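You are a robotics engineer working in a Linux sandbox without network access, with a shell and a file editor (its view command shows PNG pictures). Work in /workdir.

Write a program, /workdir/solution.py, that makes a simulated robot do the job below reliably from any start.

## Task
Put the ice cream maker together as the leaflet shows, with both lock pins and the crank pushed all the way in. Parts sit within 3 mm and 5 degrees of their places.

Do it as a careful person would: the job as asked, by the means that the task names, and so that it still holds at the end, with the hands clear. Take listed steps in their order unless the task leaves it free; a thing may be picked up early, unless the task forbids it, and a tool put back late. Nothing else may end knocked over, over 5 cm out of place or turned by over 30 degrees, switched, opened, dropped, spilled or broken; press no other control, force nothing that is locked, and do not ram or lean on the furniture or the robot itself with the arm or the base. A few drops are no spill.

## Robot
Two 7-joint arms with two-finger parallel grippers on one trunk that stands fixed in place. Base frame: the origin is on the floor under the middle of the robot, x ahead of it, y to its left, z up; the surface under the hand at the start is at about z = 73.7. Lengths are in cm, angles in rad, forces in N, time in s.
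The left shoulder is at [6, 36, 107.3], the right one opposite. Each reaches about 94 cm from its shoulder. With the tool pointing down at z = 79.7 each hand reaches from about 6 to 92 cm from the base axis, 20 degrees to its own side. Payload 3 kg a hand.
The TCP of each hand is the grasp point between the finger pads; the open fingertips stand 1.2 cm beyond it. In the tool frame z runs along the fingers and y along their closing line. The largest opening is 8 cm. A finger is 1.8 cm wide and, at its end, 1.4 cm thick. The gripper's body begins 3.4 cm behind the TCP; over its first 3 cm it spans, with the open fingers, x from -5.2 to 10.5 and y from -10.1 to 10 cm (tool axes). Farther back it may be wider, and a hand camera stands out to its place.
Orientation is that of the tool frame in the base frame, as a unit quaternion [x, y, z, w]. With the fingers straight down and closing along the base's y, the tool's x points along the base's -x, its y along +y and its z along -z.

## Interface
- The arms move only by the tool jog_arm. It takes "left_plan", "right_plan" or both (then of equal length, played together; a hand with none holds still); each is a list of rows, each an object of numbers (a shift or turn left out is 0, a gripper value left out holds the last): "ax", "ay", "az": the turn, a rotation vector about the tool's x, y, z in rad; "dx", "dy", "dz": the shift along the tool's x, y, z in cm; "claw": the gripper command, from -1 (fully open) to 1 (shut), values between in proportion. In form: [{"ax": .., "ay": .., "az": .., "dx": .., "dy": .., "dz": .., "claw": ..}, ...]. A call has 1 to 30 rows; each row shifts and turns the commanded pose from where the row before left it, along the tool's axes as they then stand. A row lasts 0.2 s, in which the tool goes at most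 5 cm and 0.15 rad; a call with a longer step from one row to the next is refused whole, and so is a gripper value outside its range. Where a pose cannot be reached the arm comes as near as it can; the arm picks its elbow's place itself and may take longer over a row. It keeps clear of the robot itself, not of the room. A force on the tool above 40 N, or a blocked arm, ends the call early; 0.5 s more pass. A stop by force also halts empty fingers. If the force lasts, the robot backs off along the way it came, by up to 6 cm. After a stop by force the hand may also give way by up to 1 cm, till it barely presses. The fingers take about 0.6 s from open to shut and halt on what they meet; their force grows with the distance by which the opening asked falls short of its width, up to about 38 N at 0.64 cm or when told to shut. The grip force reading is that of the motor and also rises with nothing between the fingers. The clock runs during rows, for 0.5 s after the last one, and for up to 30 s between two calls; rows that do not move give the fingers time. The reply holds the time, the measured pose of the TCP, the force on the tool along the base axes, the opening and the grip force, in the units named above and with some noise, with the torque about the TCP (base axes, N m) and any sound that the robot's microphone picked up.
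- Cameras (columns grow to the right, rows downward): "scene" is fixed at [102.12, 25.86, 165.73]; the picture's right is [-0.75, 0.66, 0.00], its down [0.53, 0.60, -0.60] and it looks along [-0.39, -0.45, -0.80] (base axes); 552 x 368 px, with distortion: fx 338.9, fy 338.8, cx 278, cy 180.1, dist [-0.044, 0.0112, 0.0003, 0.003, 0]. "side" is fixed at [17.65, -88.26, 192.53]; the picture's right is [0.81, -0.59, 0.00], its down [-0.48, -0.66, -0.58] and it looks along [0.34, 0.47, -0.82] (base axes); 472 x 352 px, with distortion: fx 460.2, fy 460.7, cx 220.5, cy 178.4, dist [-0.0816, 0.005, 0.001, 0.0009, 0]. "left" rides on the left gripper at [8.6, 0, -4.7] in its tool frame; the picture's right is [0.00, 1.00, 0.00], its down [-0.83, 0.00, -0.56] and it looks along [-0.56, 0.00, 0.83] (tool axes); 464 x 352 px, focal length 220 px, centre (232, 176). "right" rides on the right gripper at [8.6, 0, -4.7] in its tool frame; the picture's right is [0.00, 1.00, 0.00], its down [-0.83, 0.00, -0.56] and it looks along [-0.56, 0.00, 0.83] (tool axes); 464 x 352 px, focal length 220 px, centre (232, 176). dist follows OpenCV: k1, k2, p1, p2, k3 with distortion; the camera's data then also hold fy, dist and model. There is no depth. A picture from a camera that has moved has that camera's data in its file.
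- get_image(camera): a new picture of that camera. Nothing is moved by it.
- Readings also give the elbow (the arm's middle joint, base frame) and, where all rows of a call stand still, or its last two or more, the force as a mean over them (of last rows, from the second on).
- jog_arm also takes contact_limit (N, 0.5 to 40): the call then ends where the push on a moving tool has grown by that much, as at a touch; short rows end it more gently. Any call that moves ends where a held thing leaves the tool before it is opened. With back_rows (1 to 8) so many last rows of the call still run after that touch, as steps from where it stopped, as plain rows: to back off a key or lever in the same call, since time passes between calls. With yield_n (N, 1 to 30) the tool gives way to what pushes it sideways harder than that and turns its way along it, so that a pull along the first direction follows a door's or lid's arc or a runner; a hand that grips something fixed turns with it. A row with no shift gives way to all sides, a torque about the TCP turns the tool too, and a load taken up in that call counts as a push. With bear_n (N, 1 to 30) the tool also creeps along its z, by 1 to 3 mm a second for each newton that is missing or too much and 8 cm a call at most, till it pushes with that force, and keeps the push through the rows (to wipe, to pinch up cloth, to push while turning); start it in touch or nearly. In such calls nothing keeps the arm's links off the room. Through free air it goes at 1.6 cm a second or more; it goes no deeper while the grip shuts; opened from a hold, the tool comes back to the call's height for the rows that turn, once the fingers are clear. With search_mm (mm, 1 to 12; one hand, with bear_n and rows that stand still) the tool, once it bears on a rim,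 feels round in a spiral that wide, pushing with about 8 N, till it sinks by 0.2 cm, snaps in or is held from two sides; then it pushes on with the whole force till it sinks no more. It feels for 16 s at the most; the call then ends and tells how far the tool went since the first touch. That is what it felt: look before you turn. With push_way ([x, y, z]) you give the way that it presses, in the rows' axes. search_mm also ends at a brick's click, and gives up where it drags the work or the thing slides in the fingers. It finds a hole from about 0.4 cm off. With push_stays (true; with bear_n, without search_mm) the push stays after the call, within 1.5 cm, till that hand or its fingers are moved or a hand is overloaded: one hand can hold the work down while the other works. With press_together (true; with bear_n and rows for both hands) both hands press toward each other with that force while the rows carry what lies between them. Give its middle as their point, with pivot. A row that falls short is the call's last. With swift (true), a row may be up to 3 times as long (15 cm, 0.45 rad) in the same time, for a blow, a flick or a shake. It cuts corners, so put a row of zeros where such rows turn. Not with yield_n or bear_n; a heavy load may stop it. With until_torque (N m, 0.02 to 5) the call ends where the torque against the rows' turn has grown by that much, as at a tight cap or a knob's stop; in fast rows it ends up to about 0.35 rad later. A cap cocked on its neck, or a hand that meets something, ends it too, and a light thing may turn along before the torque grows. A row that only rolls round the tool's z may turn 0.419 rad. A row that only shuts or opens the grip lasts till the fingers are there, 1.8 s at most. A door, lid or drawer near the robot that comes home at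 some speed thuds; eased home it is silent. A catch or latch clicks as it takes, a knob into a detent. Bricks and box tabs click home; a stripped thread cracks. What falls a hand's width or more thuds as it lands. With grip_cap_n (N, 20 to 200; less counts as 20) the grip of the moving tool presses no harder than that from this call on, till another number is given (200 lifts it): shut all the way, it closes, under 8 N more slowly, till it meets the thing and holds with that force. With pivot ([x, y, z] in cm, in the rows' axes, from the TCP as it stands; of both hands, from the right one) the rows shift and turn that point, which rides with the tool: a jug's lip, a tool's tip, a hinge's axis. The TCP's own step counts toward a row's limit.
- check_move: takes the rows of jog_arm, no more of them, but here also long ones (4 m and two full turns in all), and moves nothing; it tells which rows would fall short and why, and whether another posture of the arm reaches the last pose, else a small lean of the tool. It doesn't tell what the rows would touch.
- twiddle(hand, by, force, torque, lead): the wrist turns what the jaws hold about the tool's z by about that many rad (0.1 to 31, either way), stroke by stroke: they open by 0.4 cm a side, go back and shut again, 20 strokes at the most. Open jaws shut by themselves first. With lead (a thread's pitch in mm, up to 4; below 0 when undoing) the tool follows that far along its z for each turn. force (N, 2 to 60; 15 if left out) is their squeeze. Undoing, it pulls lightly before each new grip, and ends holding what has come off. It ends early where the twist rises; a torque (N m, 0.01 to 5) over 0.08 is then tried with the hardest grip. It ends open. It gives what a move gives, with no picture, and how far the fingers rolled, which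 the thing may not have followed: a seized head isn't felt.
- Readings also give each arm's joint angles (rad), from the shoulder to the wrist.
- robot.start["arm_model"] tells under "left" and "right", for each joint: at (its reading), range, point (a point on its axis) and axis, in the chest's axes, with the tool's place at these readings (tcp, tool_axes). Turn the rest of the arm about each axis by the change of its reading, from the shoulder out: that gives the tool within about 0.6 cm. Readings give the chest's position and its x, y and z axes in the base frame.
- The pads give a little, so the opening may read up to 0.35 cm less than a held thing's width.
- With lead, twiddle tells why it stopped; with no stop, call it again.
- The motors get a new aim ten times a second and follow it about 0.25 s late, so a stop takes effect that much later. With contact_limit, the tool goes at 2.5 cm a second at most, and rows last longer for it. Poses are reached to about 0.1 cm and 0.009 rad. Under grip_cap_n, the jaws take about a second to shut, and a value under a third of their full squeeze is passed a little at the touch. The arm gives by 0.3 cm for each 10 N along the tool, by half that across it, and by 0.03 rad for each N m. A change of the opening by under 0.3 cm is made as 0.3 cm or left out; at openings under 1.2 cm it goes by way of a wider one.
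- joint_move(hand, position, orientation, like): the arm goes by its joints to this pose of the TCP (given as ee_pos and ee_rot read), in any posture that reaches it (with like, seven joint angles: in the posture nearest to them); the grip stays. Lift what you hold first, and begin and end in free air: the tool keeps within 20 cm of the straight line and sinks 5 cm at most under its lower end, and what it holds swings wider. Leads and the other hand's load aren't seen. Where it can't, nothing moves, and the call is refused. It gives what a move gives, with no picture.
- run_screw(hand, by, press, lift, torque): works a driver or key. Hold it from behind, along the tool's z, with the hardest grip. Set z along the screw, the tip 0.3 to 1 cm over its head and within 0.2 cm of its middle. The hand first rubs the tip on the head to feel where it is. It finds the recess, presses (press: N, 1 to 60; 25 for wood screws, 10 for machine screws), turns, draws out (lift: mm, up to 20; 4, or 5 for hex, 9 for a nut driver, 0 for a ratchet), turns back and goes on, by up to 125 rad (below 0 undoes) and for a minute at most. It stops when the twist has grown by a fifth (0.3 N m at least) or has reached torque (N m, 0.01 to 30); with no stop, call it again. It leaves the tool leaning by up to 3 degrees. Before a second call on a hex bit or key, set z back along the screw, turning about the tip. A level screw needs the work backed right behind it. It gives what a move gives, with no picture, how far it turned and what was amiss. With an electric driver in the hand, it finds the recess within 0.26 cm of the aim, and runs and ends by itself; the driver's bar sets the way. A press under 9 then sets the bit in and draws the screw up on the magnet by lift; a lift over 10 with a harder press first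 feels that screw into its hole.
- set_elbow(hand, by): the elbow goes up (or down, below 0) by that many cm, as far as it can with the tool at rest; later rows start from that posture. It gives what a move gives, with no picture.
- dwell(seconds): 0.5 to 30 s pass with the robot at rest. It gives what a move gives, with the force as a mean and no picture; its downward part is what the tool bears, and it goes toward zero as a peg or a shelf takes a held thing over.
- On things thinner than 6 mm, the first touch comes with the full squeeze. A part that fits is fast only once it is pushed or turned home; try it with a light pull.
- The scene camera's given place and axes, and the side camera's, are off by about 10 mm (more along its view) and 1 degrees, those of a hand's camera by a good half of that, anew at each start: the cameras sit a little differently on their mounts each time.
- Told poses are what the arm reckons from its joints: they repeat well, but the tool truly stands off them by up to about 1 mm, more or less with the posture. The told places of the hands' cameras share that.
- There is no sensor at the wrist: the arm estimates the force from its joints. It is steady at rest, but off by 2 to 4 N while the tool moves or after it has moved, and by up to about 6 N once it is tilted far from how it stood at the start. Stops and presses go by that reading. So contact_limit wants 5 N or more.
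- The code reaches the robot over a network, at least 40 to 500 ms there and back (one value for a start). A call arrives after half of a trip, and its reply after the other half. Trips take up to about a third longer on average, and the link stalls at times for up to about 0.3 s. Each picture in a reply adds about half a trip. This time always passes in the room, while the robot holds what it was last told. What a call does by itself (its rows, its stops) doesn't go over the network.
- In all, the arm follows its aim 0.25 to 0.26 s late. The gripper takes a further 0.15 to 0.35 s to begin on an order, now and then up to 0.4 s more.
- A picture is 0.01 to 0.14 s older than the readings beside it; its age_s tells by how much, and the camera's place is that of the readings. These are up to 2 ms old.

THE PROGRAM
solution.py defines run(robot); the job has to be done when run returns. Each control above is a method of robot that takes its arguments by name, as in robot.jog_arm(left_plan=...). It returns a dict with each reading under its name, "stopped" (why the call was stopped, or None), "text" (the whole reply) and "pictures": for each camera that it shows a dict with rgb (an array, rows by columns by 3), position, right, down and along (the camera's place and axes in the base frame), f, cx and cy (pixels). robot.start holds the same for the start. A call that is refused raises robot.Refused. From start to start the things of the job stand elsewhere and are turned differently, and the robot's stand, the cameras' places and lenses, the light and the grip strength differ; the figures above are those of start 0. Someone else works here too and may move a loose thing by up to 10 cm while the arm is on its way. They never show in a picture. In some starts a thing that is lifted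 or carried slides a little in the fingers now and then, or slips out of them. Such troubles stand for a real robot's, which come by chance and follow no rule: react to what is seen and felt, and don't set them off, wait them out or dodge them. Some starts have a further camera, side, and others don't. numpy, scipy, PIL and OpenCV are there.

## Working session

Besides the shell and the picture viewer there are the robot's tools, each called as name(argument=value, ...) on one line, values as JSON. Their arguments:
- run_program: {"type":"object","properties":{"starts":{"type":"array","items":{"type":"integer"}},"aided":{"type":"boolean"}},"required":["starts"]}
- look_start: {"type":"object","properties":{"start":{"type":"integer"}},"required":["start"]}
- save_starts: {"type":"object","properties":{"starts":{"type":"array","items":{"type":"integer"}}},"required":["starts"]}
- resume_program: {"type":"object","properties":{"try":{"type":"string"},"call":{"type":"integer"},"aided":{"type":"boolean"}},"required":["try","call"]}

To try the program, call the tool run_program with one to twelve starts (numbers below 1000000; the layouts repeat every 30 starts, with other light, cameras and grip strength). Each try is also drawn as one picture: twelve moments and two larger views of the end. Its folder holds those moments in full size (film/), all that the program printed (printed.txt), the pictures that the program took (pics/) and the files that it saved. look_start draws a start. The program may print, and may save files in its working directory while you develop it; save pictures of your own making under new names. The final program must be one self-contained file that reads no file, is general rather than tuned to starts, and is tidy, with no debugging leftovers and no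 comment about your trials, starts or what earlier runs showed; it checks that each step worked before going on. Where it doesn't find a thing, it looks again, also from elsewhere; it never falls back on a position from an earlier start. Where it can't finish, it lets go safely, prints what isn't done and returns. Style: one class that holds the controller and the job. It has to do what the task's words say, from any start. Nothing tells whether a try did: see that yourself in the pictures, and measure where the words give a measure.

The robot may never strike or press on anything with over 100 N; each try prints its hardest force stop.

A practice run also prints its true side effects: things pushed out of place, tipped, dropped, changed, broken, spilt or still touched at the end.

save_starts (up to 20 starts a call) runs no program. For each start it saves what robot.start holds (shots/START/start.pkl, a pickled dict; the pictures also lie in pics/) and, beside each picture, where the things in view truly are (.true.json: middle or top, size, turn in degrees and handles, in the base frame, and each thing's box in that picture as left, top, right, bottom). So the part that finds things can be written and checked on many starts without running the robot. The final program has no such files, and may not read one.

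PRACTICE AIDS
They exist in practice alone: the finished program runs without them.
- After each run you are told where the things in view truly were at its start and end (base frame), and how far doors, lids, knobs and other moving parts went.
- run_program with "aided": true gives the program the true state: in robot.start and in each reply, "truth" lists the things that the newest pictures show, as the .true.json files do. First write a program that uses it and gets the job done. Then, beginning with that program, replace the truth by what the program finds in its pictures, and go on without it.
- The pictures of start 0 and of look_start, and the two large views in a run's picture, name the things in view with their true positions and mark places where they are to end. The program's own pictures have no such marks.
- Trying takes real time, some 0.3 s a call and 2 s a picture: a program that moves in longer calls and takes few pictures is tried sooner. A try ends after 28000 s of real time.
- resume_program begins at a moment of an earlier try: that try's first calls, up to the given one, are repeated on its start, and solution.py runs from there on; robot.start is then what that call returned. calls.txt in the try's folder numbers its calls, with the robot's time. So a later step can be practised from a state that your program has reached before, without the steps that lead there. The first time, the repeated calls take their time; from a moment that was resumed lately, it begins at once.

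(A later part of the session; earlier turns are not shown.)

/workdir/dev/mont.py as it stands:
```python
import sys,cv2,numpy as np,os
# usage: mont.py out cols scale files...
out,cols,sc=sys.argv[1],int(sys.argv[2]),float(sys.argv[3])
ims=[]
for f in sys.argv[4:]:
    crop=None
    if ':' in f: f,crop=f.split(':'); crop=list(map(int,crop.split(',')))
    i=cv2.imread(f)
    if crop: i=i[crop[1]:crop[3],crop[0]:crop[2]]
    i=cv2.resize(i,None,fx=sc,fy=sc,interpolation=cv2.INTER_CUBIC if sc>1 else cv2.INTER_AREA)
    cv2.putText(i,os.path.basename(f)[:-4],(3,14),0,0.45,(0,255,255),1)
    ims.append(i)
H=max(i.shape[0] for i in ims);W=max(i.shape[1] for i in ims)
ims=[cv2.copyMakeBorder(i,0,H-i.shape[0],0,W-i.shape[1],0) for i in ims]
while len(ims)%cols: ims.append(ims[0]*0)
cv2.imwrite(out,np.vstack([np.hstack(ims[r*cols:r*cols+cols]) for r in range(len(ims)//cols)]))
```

run_program(starts=[0,121,125,140,138,122,134,147], aided=true)

```text
start 0: the program ran to its end; ended at 115 s after 49 calls; force stops 0; side effects: none; picture: runs/011_start0/film.png
truly, at the start (base frame, cm): ice cream tub middle [75.4, -29.1, 81.3], turned -2.0 degrees; cream can middle [75.6, 16.8, 79.7], turned 10.0 degrees; dasher middle [67.9, 4.5, 81.4], turned -121.0 degrees; can cover middle [88.8, 5.6, 75.5], turned 10.0 degrees; drive gear middle [80.3, -3.0, 74.9], turned -121.0 degrees; gear frame middle [70.5, -55.3, 77.2], turned -88.0 degrees; lock pin middle [53.1, -47.4, 75.1], turned -88.0 degrees; lock pin middle [53.3, -53.4, 75.1], turned -88.0 degrees; hand crank middle [58.3, -58.0, 75.3], turned -88.0 degrees; can tray middle [77.7, 6.2, 75.1], turned -121.0 degrees; gear tray middle [62.1, -55.6, 74.4], turned -88.0 degrees
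truly, at the end (base frame, cm): ice cream tub middle [75.4, -29.1, 81.3], turned -2.0 degrees; cream can middle [75.6, 16.8, 79.7], turned 10.0 degrees; dasher middle [67.9, 4.5, 81.4], turned -121.0 degrees; can cover middle [88.8, 5.6, 75.5], turned 10.0 degrees; drive gear middle [80.3, -3.0, 74.9], turned -121.0 degrees; gear frame middle [70.5, -55.3, 77.2], turned -88.0 degrees; lock pin middle [53.1, -47.4, 75.1], turned -88.0 degrees; lock pin middle [53.3, -53.4, 75.1], turned -88.0 degrees; hand crank middle [58.3, -58.0, 75.3], turned -88.0 degrees; can tray middle [77.7, 6.2, 75.1], turned -121.0 degrees
106.61] err [-0.07  0.07  0.08] [ 0.005 -0.002 -0.002] [-0.079, -0.143, 0.208, 2.351, -0.677, 0.7, -1.239]  
r t 63.2 [ 66.15 -30.03 105.57] err [ 0.09 -0.04 -0.02] [-0.006  0.001  0.   ] [0.007, 0.51, 0.136, 1.351, -0.077, 1.744, -0.028]  
r t 69.2 [ 56.72 -12.55 106.8 ] err [-0.1  -0.03 -0.11] [-0.001 -0.003 -0.003] [0.265, -0.019, 0.19, 2.131, -0.115, 0.918, 1.618]  
r t 74.9 [ 55.92 -13.67 107.51] err [ 0.06  0.04 -0.02] [-0.003  0.002  0.006] [0.288, -0.037, 0.187, 2.124, -0.232, 1.002, -0.033]  
r t 78.8 [ 47.88 -27.88 100.41] err [-0.01 -0.1   0.07] [ 0.004 -0.005 -0.   ] [0.262, -0.394, -0.086, 2.78, 0.258, 0.438, -0.021]  
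r t 81.8 [ 38.15 -42.07 112.06] err [ 0.15 -0.07  0.06] [-0.002 -0.002 -0.002] [-0.044, -0.747, -0.119, 2.609, -0.084, 1.274, -0.108]  
{'stopped': None, 'text': 'every row is in reach', 'every row is in reach': '', 'pictures': {}}
{'stopped': None, 'text': 'right hand would fall short: row 1, 2 (row 1: the arm is stretched; short by 10.8 cm and 0.0 rad; no clear posture reaches the last pose from here)', 'right hand would fall short': 'row 1, 2 (row 1: the arm is stretched; short by 10.8 cm and 0.0 rad; no clear posture reaches the last pose from here)', 'pictures': {}}
{'stopped': None, 'text': 'every row is in reach', 'every row is in reach': '', 'pictures': {}}
l t 91.8 [ 65.95  -3.34 106.16] err [-1.32  1.46  0.06] [ 0.003  0.027 -0.087] [0.449, 1.08, -0.229, 0.482, 0.86, 1.998, -1.946]  ['left hand out of reach, approached as far as the arm can: row 3 (row 3: the arm is stretched; short by 0.8 cm and 0.035 rad)']
r t 96.8 [ 52.21 -15.11 106.29] err [-0.15  0.13 -0.11] [-0.003  0.007  0.001] [0.353, -0.25, 0.063, 2.477, 0.154, 0.583, -0.309]  
r t 102.8 [ 56.46 -12.38 106.42] err [ 0.01 -0.01  0.02] [ 0.001 -0.001  0.   ] [0.351, -0.105, 0.079, 2.323, 0.127, 0.583, -0.276]  
r t 105.2 [ 58.08 -11.26 106.44] err [-0.01 -0.04  0.04] [ 0.001 -0.001  0.   ] [0.351, -0.049, 0.084, 2.258, 0.115, 0.592, -0.258]  
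r t 107.2 [ 59.31 -10.27 106.39] err [-0.01  0.09 -0.01] [ 0.001 -0.001  0.   ] [0.354, -0.005, 0.089, 2.208, 0.103, 0.599, -0.244]  
r t 109.2 [ 60.59  -9.55 106.38] err [ 0.04 -0.05 -0.02] [0.    0.001 0.   ] [0.354, 0.037, 0.089, 2.155, 0.094, 0.607, -0.236]  
r t 110.8 [ 61.3   -8.93 106.4 ] err [-0.07 -0.    0.  ] [0.    0.001 0.   ] [0.356, 0.063, 0.091, 2.122, 0.087, 0.614, -0.227]  
r t 112.4 [ 62.07  -8.5  106.41] err [ 0.05 -0.03  0.01] [ 0.001 -0.001  0.   ] [0.358, 0.087, 0.093, 2.091, 0.082, 0.621, -0.222]

start 121: the program ran to its end; ended at 67 s after 32 calls; force stops 0; side effects: none; picture: runs/011_start121/film.png
truly, at the start (base frame, cm): ice cream tub middle [81.3, 16.5, 82.2], turned -102.0 degrees; cream can middle [61.5, 46.9, 80.6], turned -76.0 degrees; dasher middle [64.1, 34.6, 82.3], turned -76.0 degrees; can cover middle [73.0, 50.0, 76.4], turned 125.0 degrees; drive gear middle [78.2, 38.2, 75.8], turned -76.0 degrees; gear frame middle [90.8, -12.5, 78.1], turned -71.0 degrees; lock pin middle [71.8, -9.9, 76.0], turned -71.0 degrees; lock pin middle [73.7, -15.6, 76.0], turned -71.0 degrees; hand crank middle [79.8, -18.6, 76.2], turned -71.0 degrees; gear tray middle [82.7, -15.2, 75.3], turned -71.0 degrees; can tray middle [69.8, 42.8, 76.0], turned -76.0 degrees
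truly, at the end (base frame, cm): ice cream tub middle [81.3, 16.5, 82.2], turned -102.0 degrees; cream can middle [61.5, 46.9, 80.6], turned -76.0 degrees; dasher middle [64.1, 34.6, 82.3], turned -76.0 degrees; can cover middle [73.0, 50.0, 76.4], turned 125.0 degrees; drive gear middle [78.2, 38.2, 75.8], turned -76.0 degrees; gear frame middle [90.8, -12.5, 78.1], turned -71.0 degrees; lock pin middle [71.8, -9.9, 76.0], turned -71.0 degrees; lock pin middle [73.7, -15.6, 76.0], turned -71.0 degrees; hand crank middle [79.8, -18.6, 76.2], turned -71.0 degrees
l t 2.0 [ 37.97  42.02 111.97] err [-0.03  0.02 -0.03] [ 0.    -0.002  0.002] [-0.03, -0.752, -0.129, 2.615, -0.091, 1.276, -0.099]  
r t 5.1 [ 37.99 -42.06 111.96] err [-0.01 -0.06 -0.04] [-0.002 -0.002  0.   ] [0.002, -0.756, -0.155, 2.615, -0.11, 1.276, -0.08]  
l t 7.2 [ 52.97  27.95 109.63] err [-0.   -0.05 -0.04] [-0.006  0.     0.004] [0.101, -0.209, 0.065, 2.231, 0.016, 1.162, 0.154]  
l t 11.5 [ 64.92  55.45 107.54] err [-0.03  0.13 -0.07] [-0.    -0.008 -0.007] [-0.12, 0.176, -0.251, 1.861, 0.234, 1.04, -1.92]  
l t 14.4 [ 59.81  33.36 106.41] err [-0.03 -0.02 -0.12] [-0.004  0.001  0.   ] [0.087, -0.136, 0.044, 2.347, -0.71, 0.71, -1.215]  
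l t 20.7 [ 66.05  29.93 105.48] err [-0.01 -0.06 -0.11] [-0.003  0.003  0.002] [0.122, 0.506, -0.014, 1.353, -0.026, 1.745, -0.066]  
l t 25.5 [ 56.82  12.54 106.95] err [0.   0.02 0.04] [-0.001 -0.005 -0.003] [0.408, -0.019, 0.049, 2.126, -0.119, 0.925, 1.625]  
l t 30.2 [ 55.8   13.69 107.55] err [-0.06 -0.02  0.02] [ 0.003 -0.007  0.001] [0.422, -0.045, 0.052, 2.135, -0.236, 0.991, -0.035]  
l t 33.0 [ 47.81  27.8  100.36] err [-0.08  0.02  0.02] [-0.002  0.005  0.003] [0.391, -0.401, -0.234, 2.779, 0.138, 0.442, 0.063]  
l t 35.1 [ 38.02  42.05 112.02] err [0.02 0.05 0.02] [ 0.002  0.002 -0.006] [0.099, -0.766, -0.236, 2.609, -0.168, 1.29, -0.017]  
r t 37.8 [ 52.98 -27.99 109.71] err [0.01 0.01 0.04] [ 0.002 -0.004 -0.004] [0.136, -0.213, 0.03, 2.232, 0.01, 1.157, 0.157]  
r t 42.1 [ 64.87 -55.41 107.5 ] err [-0.08 -0.09 -0.11] [-0.007 -0.003  0.006] [-0.087, 0.18, -0.286, 1.857, 0.234, 1.049, -1.92]  
r t 45.0 [ 59.8  -33.41 106.51] err [-0.04 -0.03 -0.02] [0.003 0.001 0.003] [0.12, -0.136, 0.012, 2.346, -0.716, 0.717, -1.21]  
r t 52.0 [ 66.02 -29.92 105.53] err [-0.04  0.07 -0.06] [ 0.003  0.001 -0.002] [0.145, 0.503, -0.044, 1.358, -0.014, 1.74, -0.073]  
r t 56.9 [ 56.88 -12.48 106.89] err [ 0.06  0.04 -0.02] [ 0.002 -0.003 -0.003] [0.438, -0.014, 0.017, 2.122, -0.115, 0.925, 1.618]  
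r t 61.5 [ 55.88 -13.64 107.51] err [ 0.02  0.07 -0.02] [ 0.002 -0.002  0.005] [0.45, -0.038, 0.028, 2.128, -0.246, 0.998, -0.023]  
r t 64.4 [ 47.86 -27.8  100.33] err [-0.03 -0.02 -0.01] [-0.006  0.003 -0.002] [0.433, -0.405, -0.281, 2.782, 0.119, 0.433, 0.072]  
r t 66.6 [ 37.88 -41.95 112.07] err [-0.12  0.05  0.07] [ 0.006 -0.004  0.004] [0.129, -0.78, -0.253, 2.615, -0.19, 1.292, 0.002]

start 125: the program ran to its end; ended at 68 s after 32 calls; force stops 0; side effects: none; picture: runs/011_start125/film.png
truly, at the start (base frame, cm): ice cream tub middle [70.5, 29.1, 81.7], turned -88.0 degrees; cream can middle [47.6, 65.5, 80.1], turned -23.0 degrees; dasher middle [53.3, 52.9, 81.8], turned -77.0 degrees; can cover middle [64.0, 68.2, 75.9], turned 102.0 degrees; drive gear middle [67.4, 56.1, 75.3], turned -77.0 degrees; gear frame middle [82.8, 0.9, 77.6], turned -85.0 degrees; lock pin middle [64.9, 7.7, 75.5], turned -85.0 degrees; lock pin middle [65.5, 1.8, 75.5], turned -85.0 degrees; hand crank middle [70.7, -2.6, 75.7], turned -85.0 degrees; gear tray middle [74.3, 0.1, 74.8], turned -85.0 degrees
truly, at the end (base frame, cm): ice cream tub middle [70.5, 29.1, 81.7], turned -88.0 degrees; cream can middle [47.6, 65.5, 80.1], turned -23.0 degrees; dasher middle [53.3, 52.9, 81.8], turned -77.0 degrees; can cover middle [64.0, 68.2, 75.9], turned 102.0 degrees; drive gear middle [67.4, 56.1, 75.3], turned -77.0 degrees; gear frame middle [82.8, 0.9, 77.6], turned -85.0 degrees; lock pin middle [64.9, 7.7, 75.5], turned -85.0 degrees; lock pin middle [65.5, 1.8, 75.5], turned -85.0 degrees; hand crank middle [70.7, -2.6, 75.7], turned -85.0 degrees
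l t 0.8 [ 38.01  41.96 112.02] err [ 0.01 -0.04  0.02] [-0.002 -0.002  0.   ] [-0.178, -0.747, -0.005, 2.616, -0.005, 1.271, -0.18]  
r t 4.2 [ 37.95 -42.06 111.94] err [-0.05 -0.06 -0.06] [-0.002  0.     0.   ] [0.215, -0.791, -0.328, 2.609, -0.239, 1.304, 0.044]  
l t 7.0 [ 53.    28.03 109.63] err [ 0.03  0.03 -0.04] [ 0.002  0.    -0.004] [-0.073, -0.215, 0.223, 2.231, 0.059, 1.161, 0.124]  
l t 12.2 [ 65.04  55.25 107.75] err [ 0.09 -0.07  0.14] [ 0.005 -0.004  0.003] [-0.267, 0.173, -0.091, 1.854, 0.194, 1.044, -1.897]  
l t 15.2 [ 59.83  33.35 106.29] err [-0.01 -0.03 -0.24] [-0.003  0.006  0.002] [-0.061, -0.136, 0.192, 2.349, -0.698, 0.702, -1.222]  
l t 21.6 [ 65.97  30.06 105.66] err [-0.09  0.07  0.07] [ 0.005 -0.001 -0.005] [0.017, 0.501, 0.12, 1.361, -0.072, 1.742, -0.028]  
l t 26.4 [ 56.78  12.55 106.93] err [-0.04  0.03  0.02] [-0.007  0.002  0.007] [0.276, -0.017, 0.178, 2.122, -0.106, 0.93, 1.607]  
l t 31.3 [ 55.84  13.65 107.46] err [-0.02 -0.06 -0.07] [ 0.001 -0.003 -0.007] [0.3, -0.042, 0.175, 2.131, -0.234, 0.991, -0.028]  
l t 34.3 [ 47.9   27.83 100.39] err [0.01 0.05 0.05] [-0.006 -0.005  0.006] [0.269, -0.393, -0.094, 2.779, 0.25, 0.438, -0.019]  
l t 36.5 [ 38.04  42.07 112.02] err [0.04 0.07 0.02] [ 0.002  0.002 -0.004] [-0.014, -0.749, -0.143, 2.609, -0.099, 1.279, -0.087]  
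r t 38.7 [ 53.01 -27.93 109.64] err [ 0.04  0.07 -0.03] [-0.     0.002  0.002] [0.389, -0.211, -0.209, 2.227, -0.04, 1.164, 0.204]  
r t 43.1 [ 65.03 -55.37 107.67] err [ 0.08 -0.05  0.06] [-0.005 -0.004 -0.003] [0.131, 0.199, -0.522, 1.85, 0.291, 1.059, -1.963]  
r t 46.1 [ 59.82 -33.37 106.46] err [-0.02  0.01 -0.07] [0.005 0.004 0.003] [0.346, -0.138, -0.206, 2.342, -0.759, 0.735, -1.178]  
r t 52.6 [ 66.11 -30.04 105.55] err [ 0.05 -0.05 -0.04] [ 0.004 -0.     0.003] [0.361, 0.525, -0.335, 1.354, 0.099, 1.744, -0.148]  
r t 57.4 [ 56.76 -12.49 106.97] err [-0.06  0.03  0.06] [-0.001  0.004 -0.002] [0.737, -0.021, -0.281, 2.128, -0.115, 0.922, 1.616]  
r t 62.2 [ 55.87 -13.77 107.48] err [ 0.01 -0.06 -0.05] [0.003 0.002 0.006] [0.728, -0.04, -0.25, 2.126, -0.258, 1.004, -0.012]  
r t 65.4 [ 47.88 -27.74 100.37] err [-0.01  0.04  0.03] [-0.003  0.005 -0.006] [0.639, -0.44, -0.518, 2.779, -0.115, 0.436, 0.237]  
r t 67.7 [ 37.94 -42.09 111.93] err [-0.06 -0.09 -0.07] [-0.006  0.     0.004] [0.347, -0.829, -0.435, 2.604, -0.319, 1.33, 0.126]

start 140: the program ran to its end; ended at 68 s after 32 calls; force stops 0; side effects: none; picture: runs/011_start140/film.png
truly, at the start (base frame, cm): ice cream tub middle [83.5, 16.2, 81.5], turned 123.0 degrees; cream can middle [60.7, 46.8, 79.9], turned 68.0 degrees; dasher middle [70.5, 37.4, 81.6], turned -55.0 degrees; can cover middle [71.8, 56.0, 75.7], turned -137.0 degrees; drive gear middle [82.4, 45.7, 75.1], turned -55.0 degrees; gear frame middle [93.5, -16.3, 77.1], turned -81.0 degrees; lock pin middle [71.7, -7.7, 75.3], turned -71.0 degrees; lock pin middle [73.6, -13.4, 75.3], turned -71.0 degrees; hand crank middle [79.8, -16.3, 75.5], turned -71.0 degrees; can tray middle [73.0, 47.0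, 75.3], turned -55.0 degrees
truly, at the end (base frame, cm): ice cream tub middle [83.5, 16.2, 81.5], turned 123.0 degrees; cream can middle [60.7, 46.8, 79.9], turned 68.0 degrees; dasher middle [70.5, 37.4, 81.6], turned -55.0 degrees; can cover middle [71.8, 56.0, 75.7], turned -137.0 degrees; drive gear middle [82.4, 45.7, 75.1], turned -55.0 degrees; gear frame middle [93.5, -16.3, 77.1], turned -81.0 degrees; lock pin middle [71.7, -7.7, 75.3], turned -71.0 degrees; lock pin middle [73.6, -13.4, 75.3], turned -71.0 degrees; hand crank middle [79.8, -16.3, 75.5], turned -71.0 degrees
l t 1.6 [ 37.93  41.99 111.94] err [-0.07 -0.01 -0.06] [0. 0. 0.] [-0.173, -0.749, -0.012, 2.618, -0.007, 1.271, -0.178]  
r t 4.5 [ 37.97 -42.05 111.99] err [-0.03 -0.05 -0.01] [-0.    -0.002 -0.002] [0.126, -0.775, -0.257, 2.613, -0.185, 1.29, -0.009]  
l t 6.5 [ 52.96  28.04 109.63] err [-0.01  0.04 -0.04] [ 0.     0.    -0.004] [-0.065, -0.215, 0.218, 2.231, 0.058, 1.161, 0.127]  
l t 11.0 [ 65.01  55.41 107.63] err [0.06 0.09 0.02] [ 0.001 -0.004 -0.001] [-0.265, 0.173, -0.098, 1.857, 0.199, 1.038, -1.901]  
l t 14.1 [ 59.78  33.34 106.43] err [-0.06 -0.04 -0.1 ] [-0.001  0.003  0.004] [-0.054, -0.138, 0.187, 2.347, -0.688, 0.707, -1.23]  
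l t 20.6 [ 66.15  29.99 105.55] err [ 0.09  0.   -0.04] [ 0.001  0.001 -0.004] [0.024, 0.51, 0.115, 1.351, -0.075, 1.745, -0.03]  
l t 25.4 [ 56.71  12.52 106.98] err [-0.11 -0.    0.07] [-0.001  0.003  0.001] [0.281, -0.021, 0.175, 2.126, -0.105, 0.927, 1.611]  
l t 30.3 [ 55.87  13.74 107.53] err [0.01 0.03 0.  ] [-0.004 -0.003  0.006] [0.304, -0.042, 0.169, 2.131, -0.239, 0.993, -0.038]  
l t 33.6 [ 47.84  27.7  100.36] err [-0.05 -0.08  0.02] [ 0.005  0.002 -0.004] [0.279, -0.391, -0.105, 2.777, 0.26, 0.445, -0.019]  
l t 35.9 [ 37.9   42.   111.93] err [-0.1   0.   -0.07] [-0.002  0.    -0.006] [-0.014, -0.757, -0.141, 2.618, -0.103, 1.278, -0.082]  
r t 37.9 [ 53.   -27.96 109.71] err [0.03 0.04 0.04] [0.004 0.    0.   ] [0.283, -0.209, -0.108, 2.227, -0.021, 1.164, 0.187]  
r t 42.4 [ 64.96 -55.35 107.47] err [ 0.01 -0.03 -0.14] [-0.003 -0.003 -0.002] [0.038, 0.188, -0.421, 1.859, 0.267, 1.047, -1.946]  
r t 45.5 [ 59.87 -33.33 106.58] err [0.03 0.05 0.05] [ 0.003 -0.001  0.005] [0.25, -0.134, -0.112, 2.339, -0.733, 0.73, -1.196]  
r t 52.0 [ 65.98 -30.03 105.49] err [-0.08 -0.04 -0.1 ] [0.004 0.001 0.001] [0.276, 0.508, -0.22, 1.363, 0.052, 1.738, -0.12]  
r t 57.0 [ 56.84 -12.57 106.94] err [ 0.02 -0.05  0.03] [-0.     0.001  0.   ] [0.613, -0.019, -0.157, 2.126, -0.115, 0.923, 1.62]  
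r t 61.9 [ 55.86 -13.64 107.54] err [-0.    0.07  0.01] [-0.    -0.002  0.   ] [0.611, -0.04, -0.133, 2.128, -0.25, 0.998, -0.026]  
r t 65.2 [ 47.86 -27.88 100.41] err [-0.03 -0.1   0.07] [ 0.    -0.001 -0.001] [0.532, -0.422, -0.398, 2.784, -0.009, 0.429, 0.166]  
r t 67.5 [ 38.04 -41.96 111.96] err [ 0.04  0.04 -0.04] [0.    0.002 0.   ] [0.257, -0.798, -0.358, 2.606, -0.264, 1.311, 0.07]

start 138: the program ran to its end; ended at 69 s after 32 calls; force stops 0; side effects: none; picture: runs/011_start138/film.png
truly, at the start (base frame, cm): ice cream tub middle [78.3, 28.2, 82.1], turned -90.0 degrees; cream can middle [58.2, 59.7, 80.5], turned -51.0 degrees; dasher middle [61.2, 48.7, 82.2], turned -84.0 degrees; can cover middle [76.8, 60.5, 76.4], turned 22.0 degrees; drive gear middle [75.6, 50.1, 75.7], turned -84.0 degrees; gear frame middle [84.5, -5.6, 78.0], turned -69.0 degrees; lock pin middle [65.4, -3.9, 75.9], turned -69.0 degrees; lock pin middle [67.6, -9.5, 75.9], turned -69.0 degrees; hand crank middle [73.8, -12.2, 76.1], turned -69.0 degrees; gear tray middle [76.6, -8.7, 75.3], turned -69.0 degrees; can tray middle [68.0, 55.9, 76.0], turned -84.0 degrees
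truly, at the end (base frame, cm): ice cream tub middle [78.3, 28.2, 82.1], turned -90.0 degrees; cream can middle [58.2, 59.7, 80.5], turned -51.0 degrees; dasher middle [61.2, 48.7, 82.2], turned -84.0 degrees; can cover middle [76.8, 60.5, 76.4], turned 22.0 degrees; drive gear middle [75.6, 50.1, 75.7], turned -84.0 degrees; gear frame middle [84.5, -5.6, 78.0], turned -69.0 degrees; lock pin middle [65.4, -3.9, 75.9], turned -69.0 degrees; lock pin middle [67.6, -9.5, 75.9], turned -69.0 degrees; hand crank middle [73.8, -12.2, 76.1], turned -69.0 degrees
l t 1.4 [ 37.92  41.98 111.92] err [-0.08 -0.02 -0.08] [ 0.002 -0.002 -0.   ] [-0.056, -0.754, -0.108, 2.618, -0.075, 1.272, -0.113]  
r t 4.5 [ 37.93 -42.   111.97] err [-0.07  0.   -0.03] [-0.002 -0.002  0.   ] [0.119, -0.773, -0.25, 2.613, -0.18, 1.29, -0.012]  
l t 6.7 [ 53.02  28.07 109.65] err [ 0.05  0.07 -0.02] [ 0.002  0.    -0.004] [0.07, -0.209, 0.089, 2.227, 0.028, 1.162, 0.148]  
l t 11.2 [ 65.    55.38 107.7 ] err [0.05 0.06 0.09] [-0.     0.    -0.004] [-0.147, 0.175, -0.222, 1.857, 0.222, 1.042, -1.913]  
l t 14.4 [ 59.71  33.35 106.52] err [-0.13 -0.03 -0.01] [-0.005  0.     0.005] [0.061, -0.14, 0.072, 2.349, -0.705, 0.71, -1.223]  
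l t 21.0 [ 66.06  29.98 105.5 ] err [-0.   -0.01 -0.09] [-0.001  0.005 -0.002] [0.103, 0.508, 0.01, 1.349, -0.033, 1.747, -0.058]  
l t 26.2 [ 56.86  12.61 107.  ] err [0.04 0.09 0.09] [ 0.002 -0.002  0.002] [0.382, -0.019, 0.072, 2.128, -0.113, 0.92, 1.614]  
l t 31.1 [ 55.78  13.7  107.51] err [-0.08 -0.01 -0.02] [ 0.004 -0.003 -0.   ] [0.398, -0.044, 0.077, 2.131, -0.234, 0.997, -0.035]  
l t 34.5 [ 47.92  27.77 100.36] err [ 0.03 -0.01  0.02] [-0.003  0.    -0.003] [0.342, -0.394, -0.175, 2.779, 0.185, 0.436, 0.035]  
l t 36.9 [ 37.91  42.   111.93] err [-0.09  0.   -0.07] [ 0.002 -0.004 -0.002] [0.077, -0.768, -0.216, 2.616, -0.155, 1.281, -0.035]  
r t 39.0 [ 52.98 -28.02 109.64] err [ 0.01 -0.02 -0.03] [-0.004  0.002 -0.002] [0.272, -0.209, -0.101, 2.229, -0.012, 1.162, 0.178]  
r t 43.6 [ 64.86 -55.36 107.76] err [-0.09 -0.04  0.15] [0.004 0.008 0.   ] [0.037, 0.176, -0.414, 1.866, 0.251, 1.038, -1.934]  
r t 46.8 [ 59.84 -33.34 106.72] err [0.   0.04 0.19] [0.    0.    0.001] [0.243, -0.136, -0.103, 2.337, -0.728, 0.735, -1.204]  
r t 53.4 [ 66.05 -30.01 105.56] err [-0.01 -0.02 -0.03] [-0.    -0.003 -0.004] [0.269, 0.506, -0.211, 1.363, 0.052, 1.735, -0.122]  
r t 58.5 [ 56.93 -12.45 106.99] err [0.11 0.07 0.08] [0.004 0.003 0.004] [0.606, -0.012, -0.15, 2.117, -0.11, 0.93, 1.62]  
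r t 63.5 [ 55.83 -13.7  107.46] err [-0.03  0.01 -0.07] [-0.    -0.002 -0.004] [0.606, -0.042, -0.127, 2.131, -0.251, 0.997, -0.026]  
r t 66.8 [ 47.82 -27.74 100.4 ] err [-0.07  0.04  0.06] [ 0.003 -0.002  0.002] [0.534, -0.422, -0.396, 2.784, -0.014, 0.428, 0.176]  
r t 69.2 [ 37.99 -42.06 111.95] err [-0.01 -0.06 -0.05] [-0.006  0.002  0.004] [0.255, -0.799, -0.363, 2.606, -0.258, 1.312, 0.068]

start 122: the program ran to its end; ended at 71 s after 32 calls; force stops 0; side effects: none; picture: runs/011_start122/film.png
truly, at the start (base frame, cm): ice cream tub middle [76.1, -14.1, 81.4], turned -180.0 degrees; cream can middle [72.7, 19.9, 79.8], turned 171.0 degrees; dasher middle [72.0, 8.3, 81.5], turned -108.0 degrees; can cover middle [89.5, 15.3, 75.7], turned -108.0 degrees; drive gear middle [85.8, 3.9, 75.0], turned -108.0 degrees; gear frame middle [73.7, -48.9, 77.3], turned 63.0 degrees; lock pin middle [57.6, -34.0, 75.2], turned -104.0 degrees; lock pin middle [56.2, -39.8, 75.2], turned -104.0 degrees; hand crank middle [59.7, -45.6, 75.4], turned -104.0 degrees; gear tray middle [64.0, -44.3, 74.6], turned -104.0 degrees; can tray middle [81.1, 12.2, 75.3], turned -108.0 degrees
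truly, at the end (base frame, cm): ice cream tub middle [76.1, -14.1, 81.4], turned -180.0 degrees; cream can middle [72.7, 19.9, 79.8], turned 171.0 degrees; dasher middle [72.0, 8.3, 81.5], turned -108.0 degrees; can cover middle [89.5, 15.3, 75.7], turned -108.0 degrees; drive gear middle [85.8, 3.9, 75.0], turned -108.0 degrees; gear frame middle [73.7, -48.9, 77.3], turned 63.0 degrees; lock pin middle [57.6, -34.0, 75.2], turned -104.0 degrees; lock pin middle [56.2, -39.8, 75.2], turned -104.0 degrees; hand crank middle [59.7, -45.6, 75.4], turned -104.0 degrees
l t 3.2 [ 37.93  42.09 111.97] err [-0.07  0.09 -0.03] [ 0.    -0.002  0.   ] [0.012, -0.759, -0.166, 2.616, -0.119, 1.279, -0.075]  
r t 4.7 [ 38.02 -42.03 112.  ] err [ 0.02 -0.03  0.  ] [ 0.    -0.004  0.   ] [-0.12, -0.749, -0.056, 2.616, -0.038, 1.271, -0.148]  
l t 7.6 [ 52.93  28.08 109.68] err [-0.04  0.08  0.01] [-0.004 -0.002 -0.004] [0.15, -0.213, 0.014, 2.232, 0.007, 1.161, 0.164]  
l t 12.9 [ 65.13  55.15 107.49] err [ 0.18 -0.17 -0.12] [ 0.001 -0.001  0.002] [-0.072, 0.182, -0.297, 1.857, 0.237, 1.038, -1.922]  
l t 16.1 [ 59.76  33.37 106.6 ] err [-0.08 -0.01  0.07] [-0.001 -0.007  0.002] [0.136, -0.138, -0.002, 2.344, -0.702, 0.719, -1.225]  
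l t 22.6 [ 65.99  30.04 105.53] err [-0.07  0.05 -0.06] [-0.006 -0.005 -0.005] [0.155, 0.497, -0.058, 1.368, -0.012, 1.731, -0.072]  
l t 27.6 [ 56.87  12.53 107.01] err [0.05 0.01 0.1 ] [-0.002  0.004 -0.001] [0.449, -0.016, 0.005, 2.121, -0.106, 0.929, 1.613]  
l t 32.6 [ 55.87  13.79 107.48] err [ 0.01  0.08 -0.05] [-0.006  0.    -0.002] [0.459, -0.04, 0.017, 2.129, -0.25, 1.0, -0.023]  
l t 35.9 [ 47.92  27.69 100.35] err [ 0.03 -0.09  0.01] [ 0.007  0.001 -0.002] [0.443, -0.403, -0.29, 2.78, 0.112, 0.429, 0.084]  
l t 38.3 [ 37.99  41.95 112.11] err [-0.01 -0.05  0.11] [-0.004  0.     0.   ] [0.155, -0.778, -0.278, 2.608, -0.204, 1.299, 0.012]  
r t 40.5 [ 52.95 -27.88 109.66] err [-0.02  0.12 -0.01] [-0.    -0.006  0.002] [-0.003, -0.216, 0.162, 2.234, 0.044, 1.155, 0.138]  
r t 45.1 [ 64.97 -55.35 107.57] err [ 0.02 -0.03 -0.04] [-0.003  0.003 -0.001] [-0.211, 0.173, -0.152, 1.861, 0.202, 1.037, -1.902]  
r t 48.2 [ 59.8  -33.37 106.63] err [-0.04  0.01  0.1 ] [ 0.003 -0.007  0.001] [-0.002, -0.14, 0.131, 2.347, -0.682, 0.707, -1.236]  
r t 54.8 [ 66.06 -29.94 105.51] err [-0.    0.05 -0.08] [ 0.004 -0.     0.001] [0.063, 0.504, 0.066, 1.358, -0.058, 1.738, -0.044]  
r t 60.0 [ 56.9  -12.53 106.97] err [ 0.08 -0.01  0.06] [ 0.006  0.004 -0.001] [0.33, -0.014, 0.122, 2.119, -0.103, 0.932, 1.609]  
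r t 64.9 [ 55.82 -13.79 107.44] err [-0.04 -0.08 -0.09] [ 0.002 -0.001  0.   ] [0.349, -0.042, 0.126, 2.135, -0.241, 0.993, -0.031]  
r t 68.3 [ 47.9  -27.71 100.32] err [ 0.01  0.07 -0.02] [-0.002  0.001 -0.001] [0.314, -0.391, -0.141, 2.779, 0.225, 0.436, 0.005]  
r t 70.8 [ 37.91 -41.98 112.  ] err [-0.09  0.02  0.  ] [-0.004 -0.006  0.008] [0.019, -0.764, -0.171, 2.62, -0.119, 1.276, -0.063]

start 134: the program ran to its end; ended at 81 s after 32 calls; force stops 0; side effects: none; picture: runs/011_start134/film.png
truly, at the start (base frame, cm): ice cream tub middle [82.9, 0.3, 81.8], turned -121.0 degrees; cream can middle [72.1, 37.1, 80.2], turned -83.0 degrees; dasher middle [69.4, 23.6, 81.9], turned -96.0 degrees; can cover middle [85.1, 34.1, 76.1], turned -96.0 degrees; drive gear middle [83.9, 22.1, 75.4], turned -96.0 degrees; gear frame middle [78.0, -34.8, 77.7], turned -77.0 degrees; lock pin middle [62.8, -25.9, 75.6], turned -91.0 degrees; lock pin middle [62.8, -31.9, 75.6], turned -91.0 degrees; hand crank middle [67.6, -36.7, 75.8], turned -91.0 degrees; can tray middle [77.6, 29.3, 75.7], turned -96.0 degrees; gear tray middle [71.4, -34.5, 75.0], turned -91.0 degrees
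truly, at the end (base frame, cm): ice cream tub middle [82.9, 0.3, 81.8], turned -121.0 degrees; cream can middle [72.1, 37.1, 80.2], turned -83.0 degrees; dasher middle [69.4, 23.6, 81.9], turned -96.0 degrees; can cover middle [85.1, 34.1, 76.1], turned -96.0 degrees; drive gear middle [83.9, 22.1, 75.4], turned -96.0 degrees; gear frame middle [78.0, -34.8, 77.7], turned -77.0 degrees; lock pin middle [62.8, -25.9, 75.6], turned -91.0 degrees; lock pin middle [62.8, -31.9, 75.6], turned -91.0 degrees; hand crank middle [67.6, -36.7, 75.8], turned -91.0 degrees
l t 2.6 [ 37.98  42.08 111.99] err [-0.02  0.08 -0.01] [ 0.002  0.    -0.   ] [-0.047, -0.75, -0.117, 2.615, -0.082, 1.274, -0.108]  
r t 4.9 [ 37.96 -42.05 111.99] err [-0.04 -0.05 -0.01] [-0.002 -0.002  0.   ] [-0.047, -0.752, -0.115, 2.615, -0.08, 1.276, -0.11]  
l t 8.1 [ 52.96  28.12 109.7 ] err [-0.01  0.12  0.03] [-0.002 -0.004  0.004] [0.08, -0.213, 0.079, 2.232, 0.023, 1.159, 0.145]  
l t 14.1 [ 64.82  55.25 107.48] err [-0.13 -0.07 -0.13] [ 0.006 -0.002  0.   ] [-0.134, 0.175, -0.234, 1.862, 0.222, 1.042, -1.915]  
l t 17.9 [ 59.94  33.34 106.48] err [ 0.1  -0.04 -0.05] [-0.005  0.002 -0.006] [0.077, -0.133, 0.056, 2.342, -0.709, 0.712, -1.211]  
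l t 25.2 [ 66.03  30.06 105.53] err [-0.03  0.07 -0.06] [-0.003  0.008 -0.004] [0.115, 0.508, -0.007, 1.349, -0.03, 1.749, -0.059]  
l t 31.0 [ 56.82  12.51 106.93] err [ 0.   -0.01  0.02] [0.005 0.004 0.002] [0.398, -0.019, 0.056, 2.129, -0.106, 0.916, 1.611]  
l t 36.7 [ 55.85  13.68 107.64] err [-0.01 -0.03  0.11] [-0.003  0.002  0.   ] [0.414, -0.04, 0.063, 2.126, -0.243, 1.004, -0.03]  
l t 40.7 [ 47.81  27.76 100.25] err [-0.08 -0.02 -0.09] [-0.001  0.    -0.003] [0.389, -0.398, -0.229, 2.782, 0.15, 0.431, 0.059]  
l t 43.8 [ 37.97  42.09 112.04] err [-0.03  0.09  0.04] [ 0.006 -0.006 -0.004] [0.093, -0.771, -0.234, 2.615, -0.164, 1.285, -0.026]  
r t 46.3 [ 52.98 -27.97 109.67] err [0.01 0.03 0.  ] [0.004 0.    0.004] [0.08, -0.209, 0.082, 2.229, 0.023, 1.162, 0.154]  
r t 51.6 [ 65.   -55.4  107.42] err [ 0.05 -0.08 -0.19] [-0.004 -0.007  0.002] [-0.138, 0.18, -0.232, 1.857, 0.229, 1.042, -1.92]  
r t 55.4 [ 59.82 -33.31 106.48] err [-0.02  0.07 -0.05] [ 0.003  0.001 -0.006] [0.07, -0.136, 0.063, 2.346, -0.709, 0.712, -1.22]  
r t 62.7 [ 65.99 -30.02 105.64] err [-0.07 -0.03  0.05] [ 0.    -0.005  0.002] [0.108, 0.494, 0.003, 1.367, -0.031, 1.733, -0.059]  
r t 68.3 [ 56.84 -12.48 106.98] err [0.02 0.04 0.07] [0.004 0.003 0.002] [0.389, -0.016, 0.066, 2.121, -0.108, 0.929, 1.618]  
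r t 74.0 [ 55.87 -13.74 107.52] err [ 0.01 -0.03 -0.01] [-0.001  0.001  0.002] [0.403, -0.04, 0.072, 2.128, -0.239, 0.998, -0.031]  
r t 78.0 [ 47.85 -27.79 100.32] err [-0.04 -0.01 -0.02] [ 0.004 -0.001 -0.002] [0.377, -0.4, -0.215, 2.784, 0.148, 0.429, 0.058]  
r t 81.1 [ 38.15 -42.07 111.91] err [ 0.15 -0.07 -0.09] [-0.006 -0.002  0.   ] [0.087, -0.761, -0.23, 2.611, -0.157, 1.281, -0.037]

start 147: the program ran to its end; ended at 76 s after 32 calls; force stops 0; side effects: none; picture: runs/011_start147/film.png
truly, at the start (base frame, cm): ice cream tub middle [80.6, -10.3, 81.4], turned -178.0 degrees; cream can middle [76.1, 26.9, 79.8], turned -72.0 degrees; dasher middle [74.4, 16.2, 81.5], turned -90.0 degrees; can cover middle [91.7, 30.9, 75.7], turned -26.0 degrees; drive gear middle [88.9, 16.3, 75.0], turned -90.0 degrees; gear frame middle [76.7, -44.0, 77.1], turned -148.0 degrees; lock pin middle [59.8, -27.0, 75.2], turned -101.0 degrees; lock pin middle [58.7, -32.9, 75.2], turned -101.0 degrees; hand crank middle [62.6, -38.5, 75.4], turned -101.0 degrees; gear tray middle [66.8, -36.9, 74.6], turned -101.0 degrees; can tray middle [81.9, 22.8, 75.3], turned -90.0 degrees
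truly, at the end (base frame, cm): ice cream tub middle [80.6, -10.3, 81.4], turned -178.0 degrees; cream can middle [76.1, 26.9, 79.8], turned -72.0 degrees; dasher middle [74.4, 16.2, 81.5], turned -90.0 degrees; can cover middle [91.7, 30.9, 75.7], turned -26.0 degrees; drive gear middle [88.9, 16.3, 75.0], turned -90.0 degrees; gear frame middle [76.7, -44.0, 77.1], turned -148.0 degrees; lock pin middle [59.8, -27.0, 75.2], turned -101.0 degrees; lock pin middle [58.7, -32.9, 75.2], turned -101.0 degrees; hand crank middle [62.6, -38.5, 75.4], turned -101.0 degrees
l t 3.3 [ 37.98  41.97 112.02] err [-0.02 -0.03  0.02] [ 0.    -0.002  0.   ] [0.019, -0.759, -0.168, 2.615, -0.12, 1.279, -0.07]  
r t 5.5 [ 37.95 -42.03 111.93] err [-0.05 -0.03 -0.07] [-0.    -0.002 -0.002] [-0.063, -0.752, -0.103, 2.618, -0.073, 1.272, -0.119]  
l t 7.8 [ 53.    27.94 109.6 ] err [ 0.03 -0.06 -0.07] [-0.002  0.    -0.002] [0.157, -0.208, 0.01, 2.229, 0.009, 1.161, 0.166]  
l t 12.8 [ 64.98  55.32 107.59] err [ 0.03 -0.   -0.02] [ 0.004 -0.004  0.001] [-0.072, 0.182, -0.302, 1.854, 0.241, 1.049, -1.929]  
l t 16.2 [ 59.85  33.4  106.51] err [ 0.01  0.02 -0.02] [-0.006  0.002 -0.003] [0.138, -0.136, -0.005, 2.346, -0.721, 0.714, -1.206]  
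l t 23.3 [ 66.05  29.98 105.49] err [-0.01 -0.01 -0.1 ] [0.001 0.003 0.003] [0.155, 0.506, -0.059, 1.354, -0.005, 1.744, -0.08]  
l t 28.8 [ 56.86  12.57 106.89] err [ 0.04  0.05 -0.02] [-0.004 -0.008  0.   ] [0.456, -0.016, 0.0, 2.122, -0.122, 0.929, 1.623]  
l t 34.2 [ 55.85  13.64 107.53] err [-0.01 -0.07  0.  ] [ 0.003  0.    -0.005] [0.464, -0.038, 0.012, 2.128, -0.241, 0.998, -0.026]  
l t 37.7 [ 47.97  27.86 100.3 ] err [ 0.08  0.08 -0.04] [ 0.002 -0.003  0.003] [0.443, -0.403, -0.293, 2.782, 0.101, 0.422, 0.082]  
l t 40.4 [ 37.95  42.01 111.97] err [-0.05  0.01 -0.03] [0.    0.002 0.   ] [0.162, -0.778, -0.284, 2.609, -0.206, 1.297, 0.014]  
r t 42.7 [ 52.98 -28.03 109.65] err [ 0.01 -0.03 -0.02] [-0.     0.004  0.004] [0.063, -0.208, 0.096, 2.225, 0.03, 1.168, 0.148]  
r t 47.7 [ 65.02 -55.39 107.55] err [ 0.07 -0.07 -0.06] [-0.001 -0.009 -0.004] [-0.154, 0.176, -0.215, 1.857, 0.229, 1.038, -1.925]  
r t 51.1 [ 59.89 -33.27 106.41] err [ 0.05  0.11 -0.12] [-0.001  0.004  0.006] [0.063, -0.131, 0.073, 2.34, -0.707, 0.719, -1.21]  
r t 58.1 [ 66.06 -30.01 105.5 ] err [-0.   -0.02 -0.09] [0.002 0.003 0.   ] [0.101, 0.504, 0.01, 1.356, -0.035, 1.742, -0.059]  
r t 63.6 [ 56.74 -12.56 106.93] err [-0.08 -0.04  0.02] [-0.002 -0.002 -0.004] [0.382, -0.021, 0.073, 2.131, -0.113, 0.916, 1.614]  
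r t 68.9 [ 55.91 -13.66 107.54] err [0.05 0.05 0.01] [-0.001  0.001  0.002] [0.398, -0.038, 0.079, 2.126, -0.239, 1.0, -0.03]  
r t 72.8 [ 47.88 -27.78 100.28] err [-0.01 -0.   -0.06] [-0.003  0.002  0.004] [0.344, -0.394, -0.18, 2.78, 0.199, 0.436, 0.023]  
r t 75.5 [ 37.98 -41.98 112.11] err [-0.02  0.02  0.11] [ 0.    -0.006  0.   ] [0.079, -0.77, -0.216, 2.615, -0.155, 1.283, -0.035]
```

```bash
cd /workdir && ls runs/011_start0/pics | tail -6 && python3 dev/mont.py tmp/a.png 3 1.2 $(ls runs/011_start0/pics/*.png | tail -3) && python3 dev/mont.py tmp/b.png 4 1.0 $(ls runs/011_start125/pics/*.png | grep -v 000_)
```

```text
062_scene.json
062_scene.png
063_side.json
063_side.png
064_right.json
064_right.png
```

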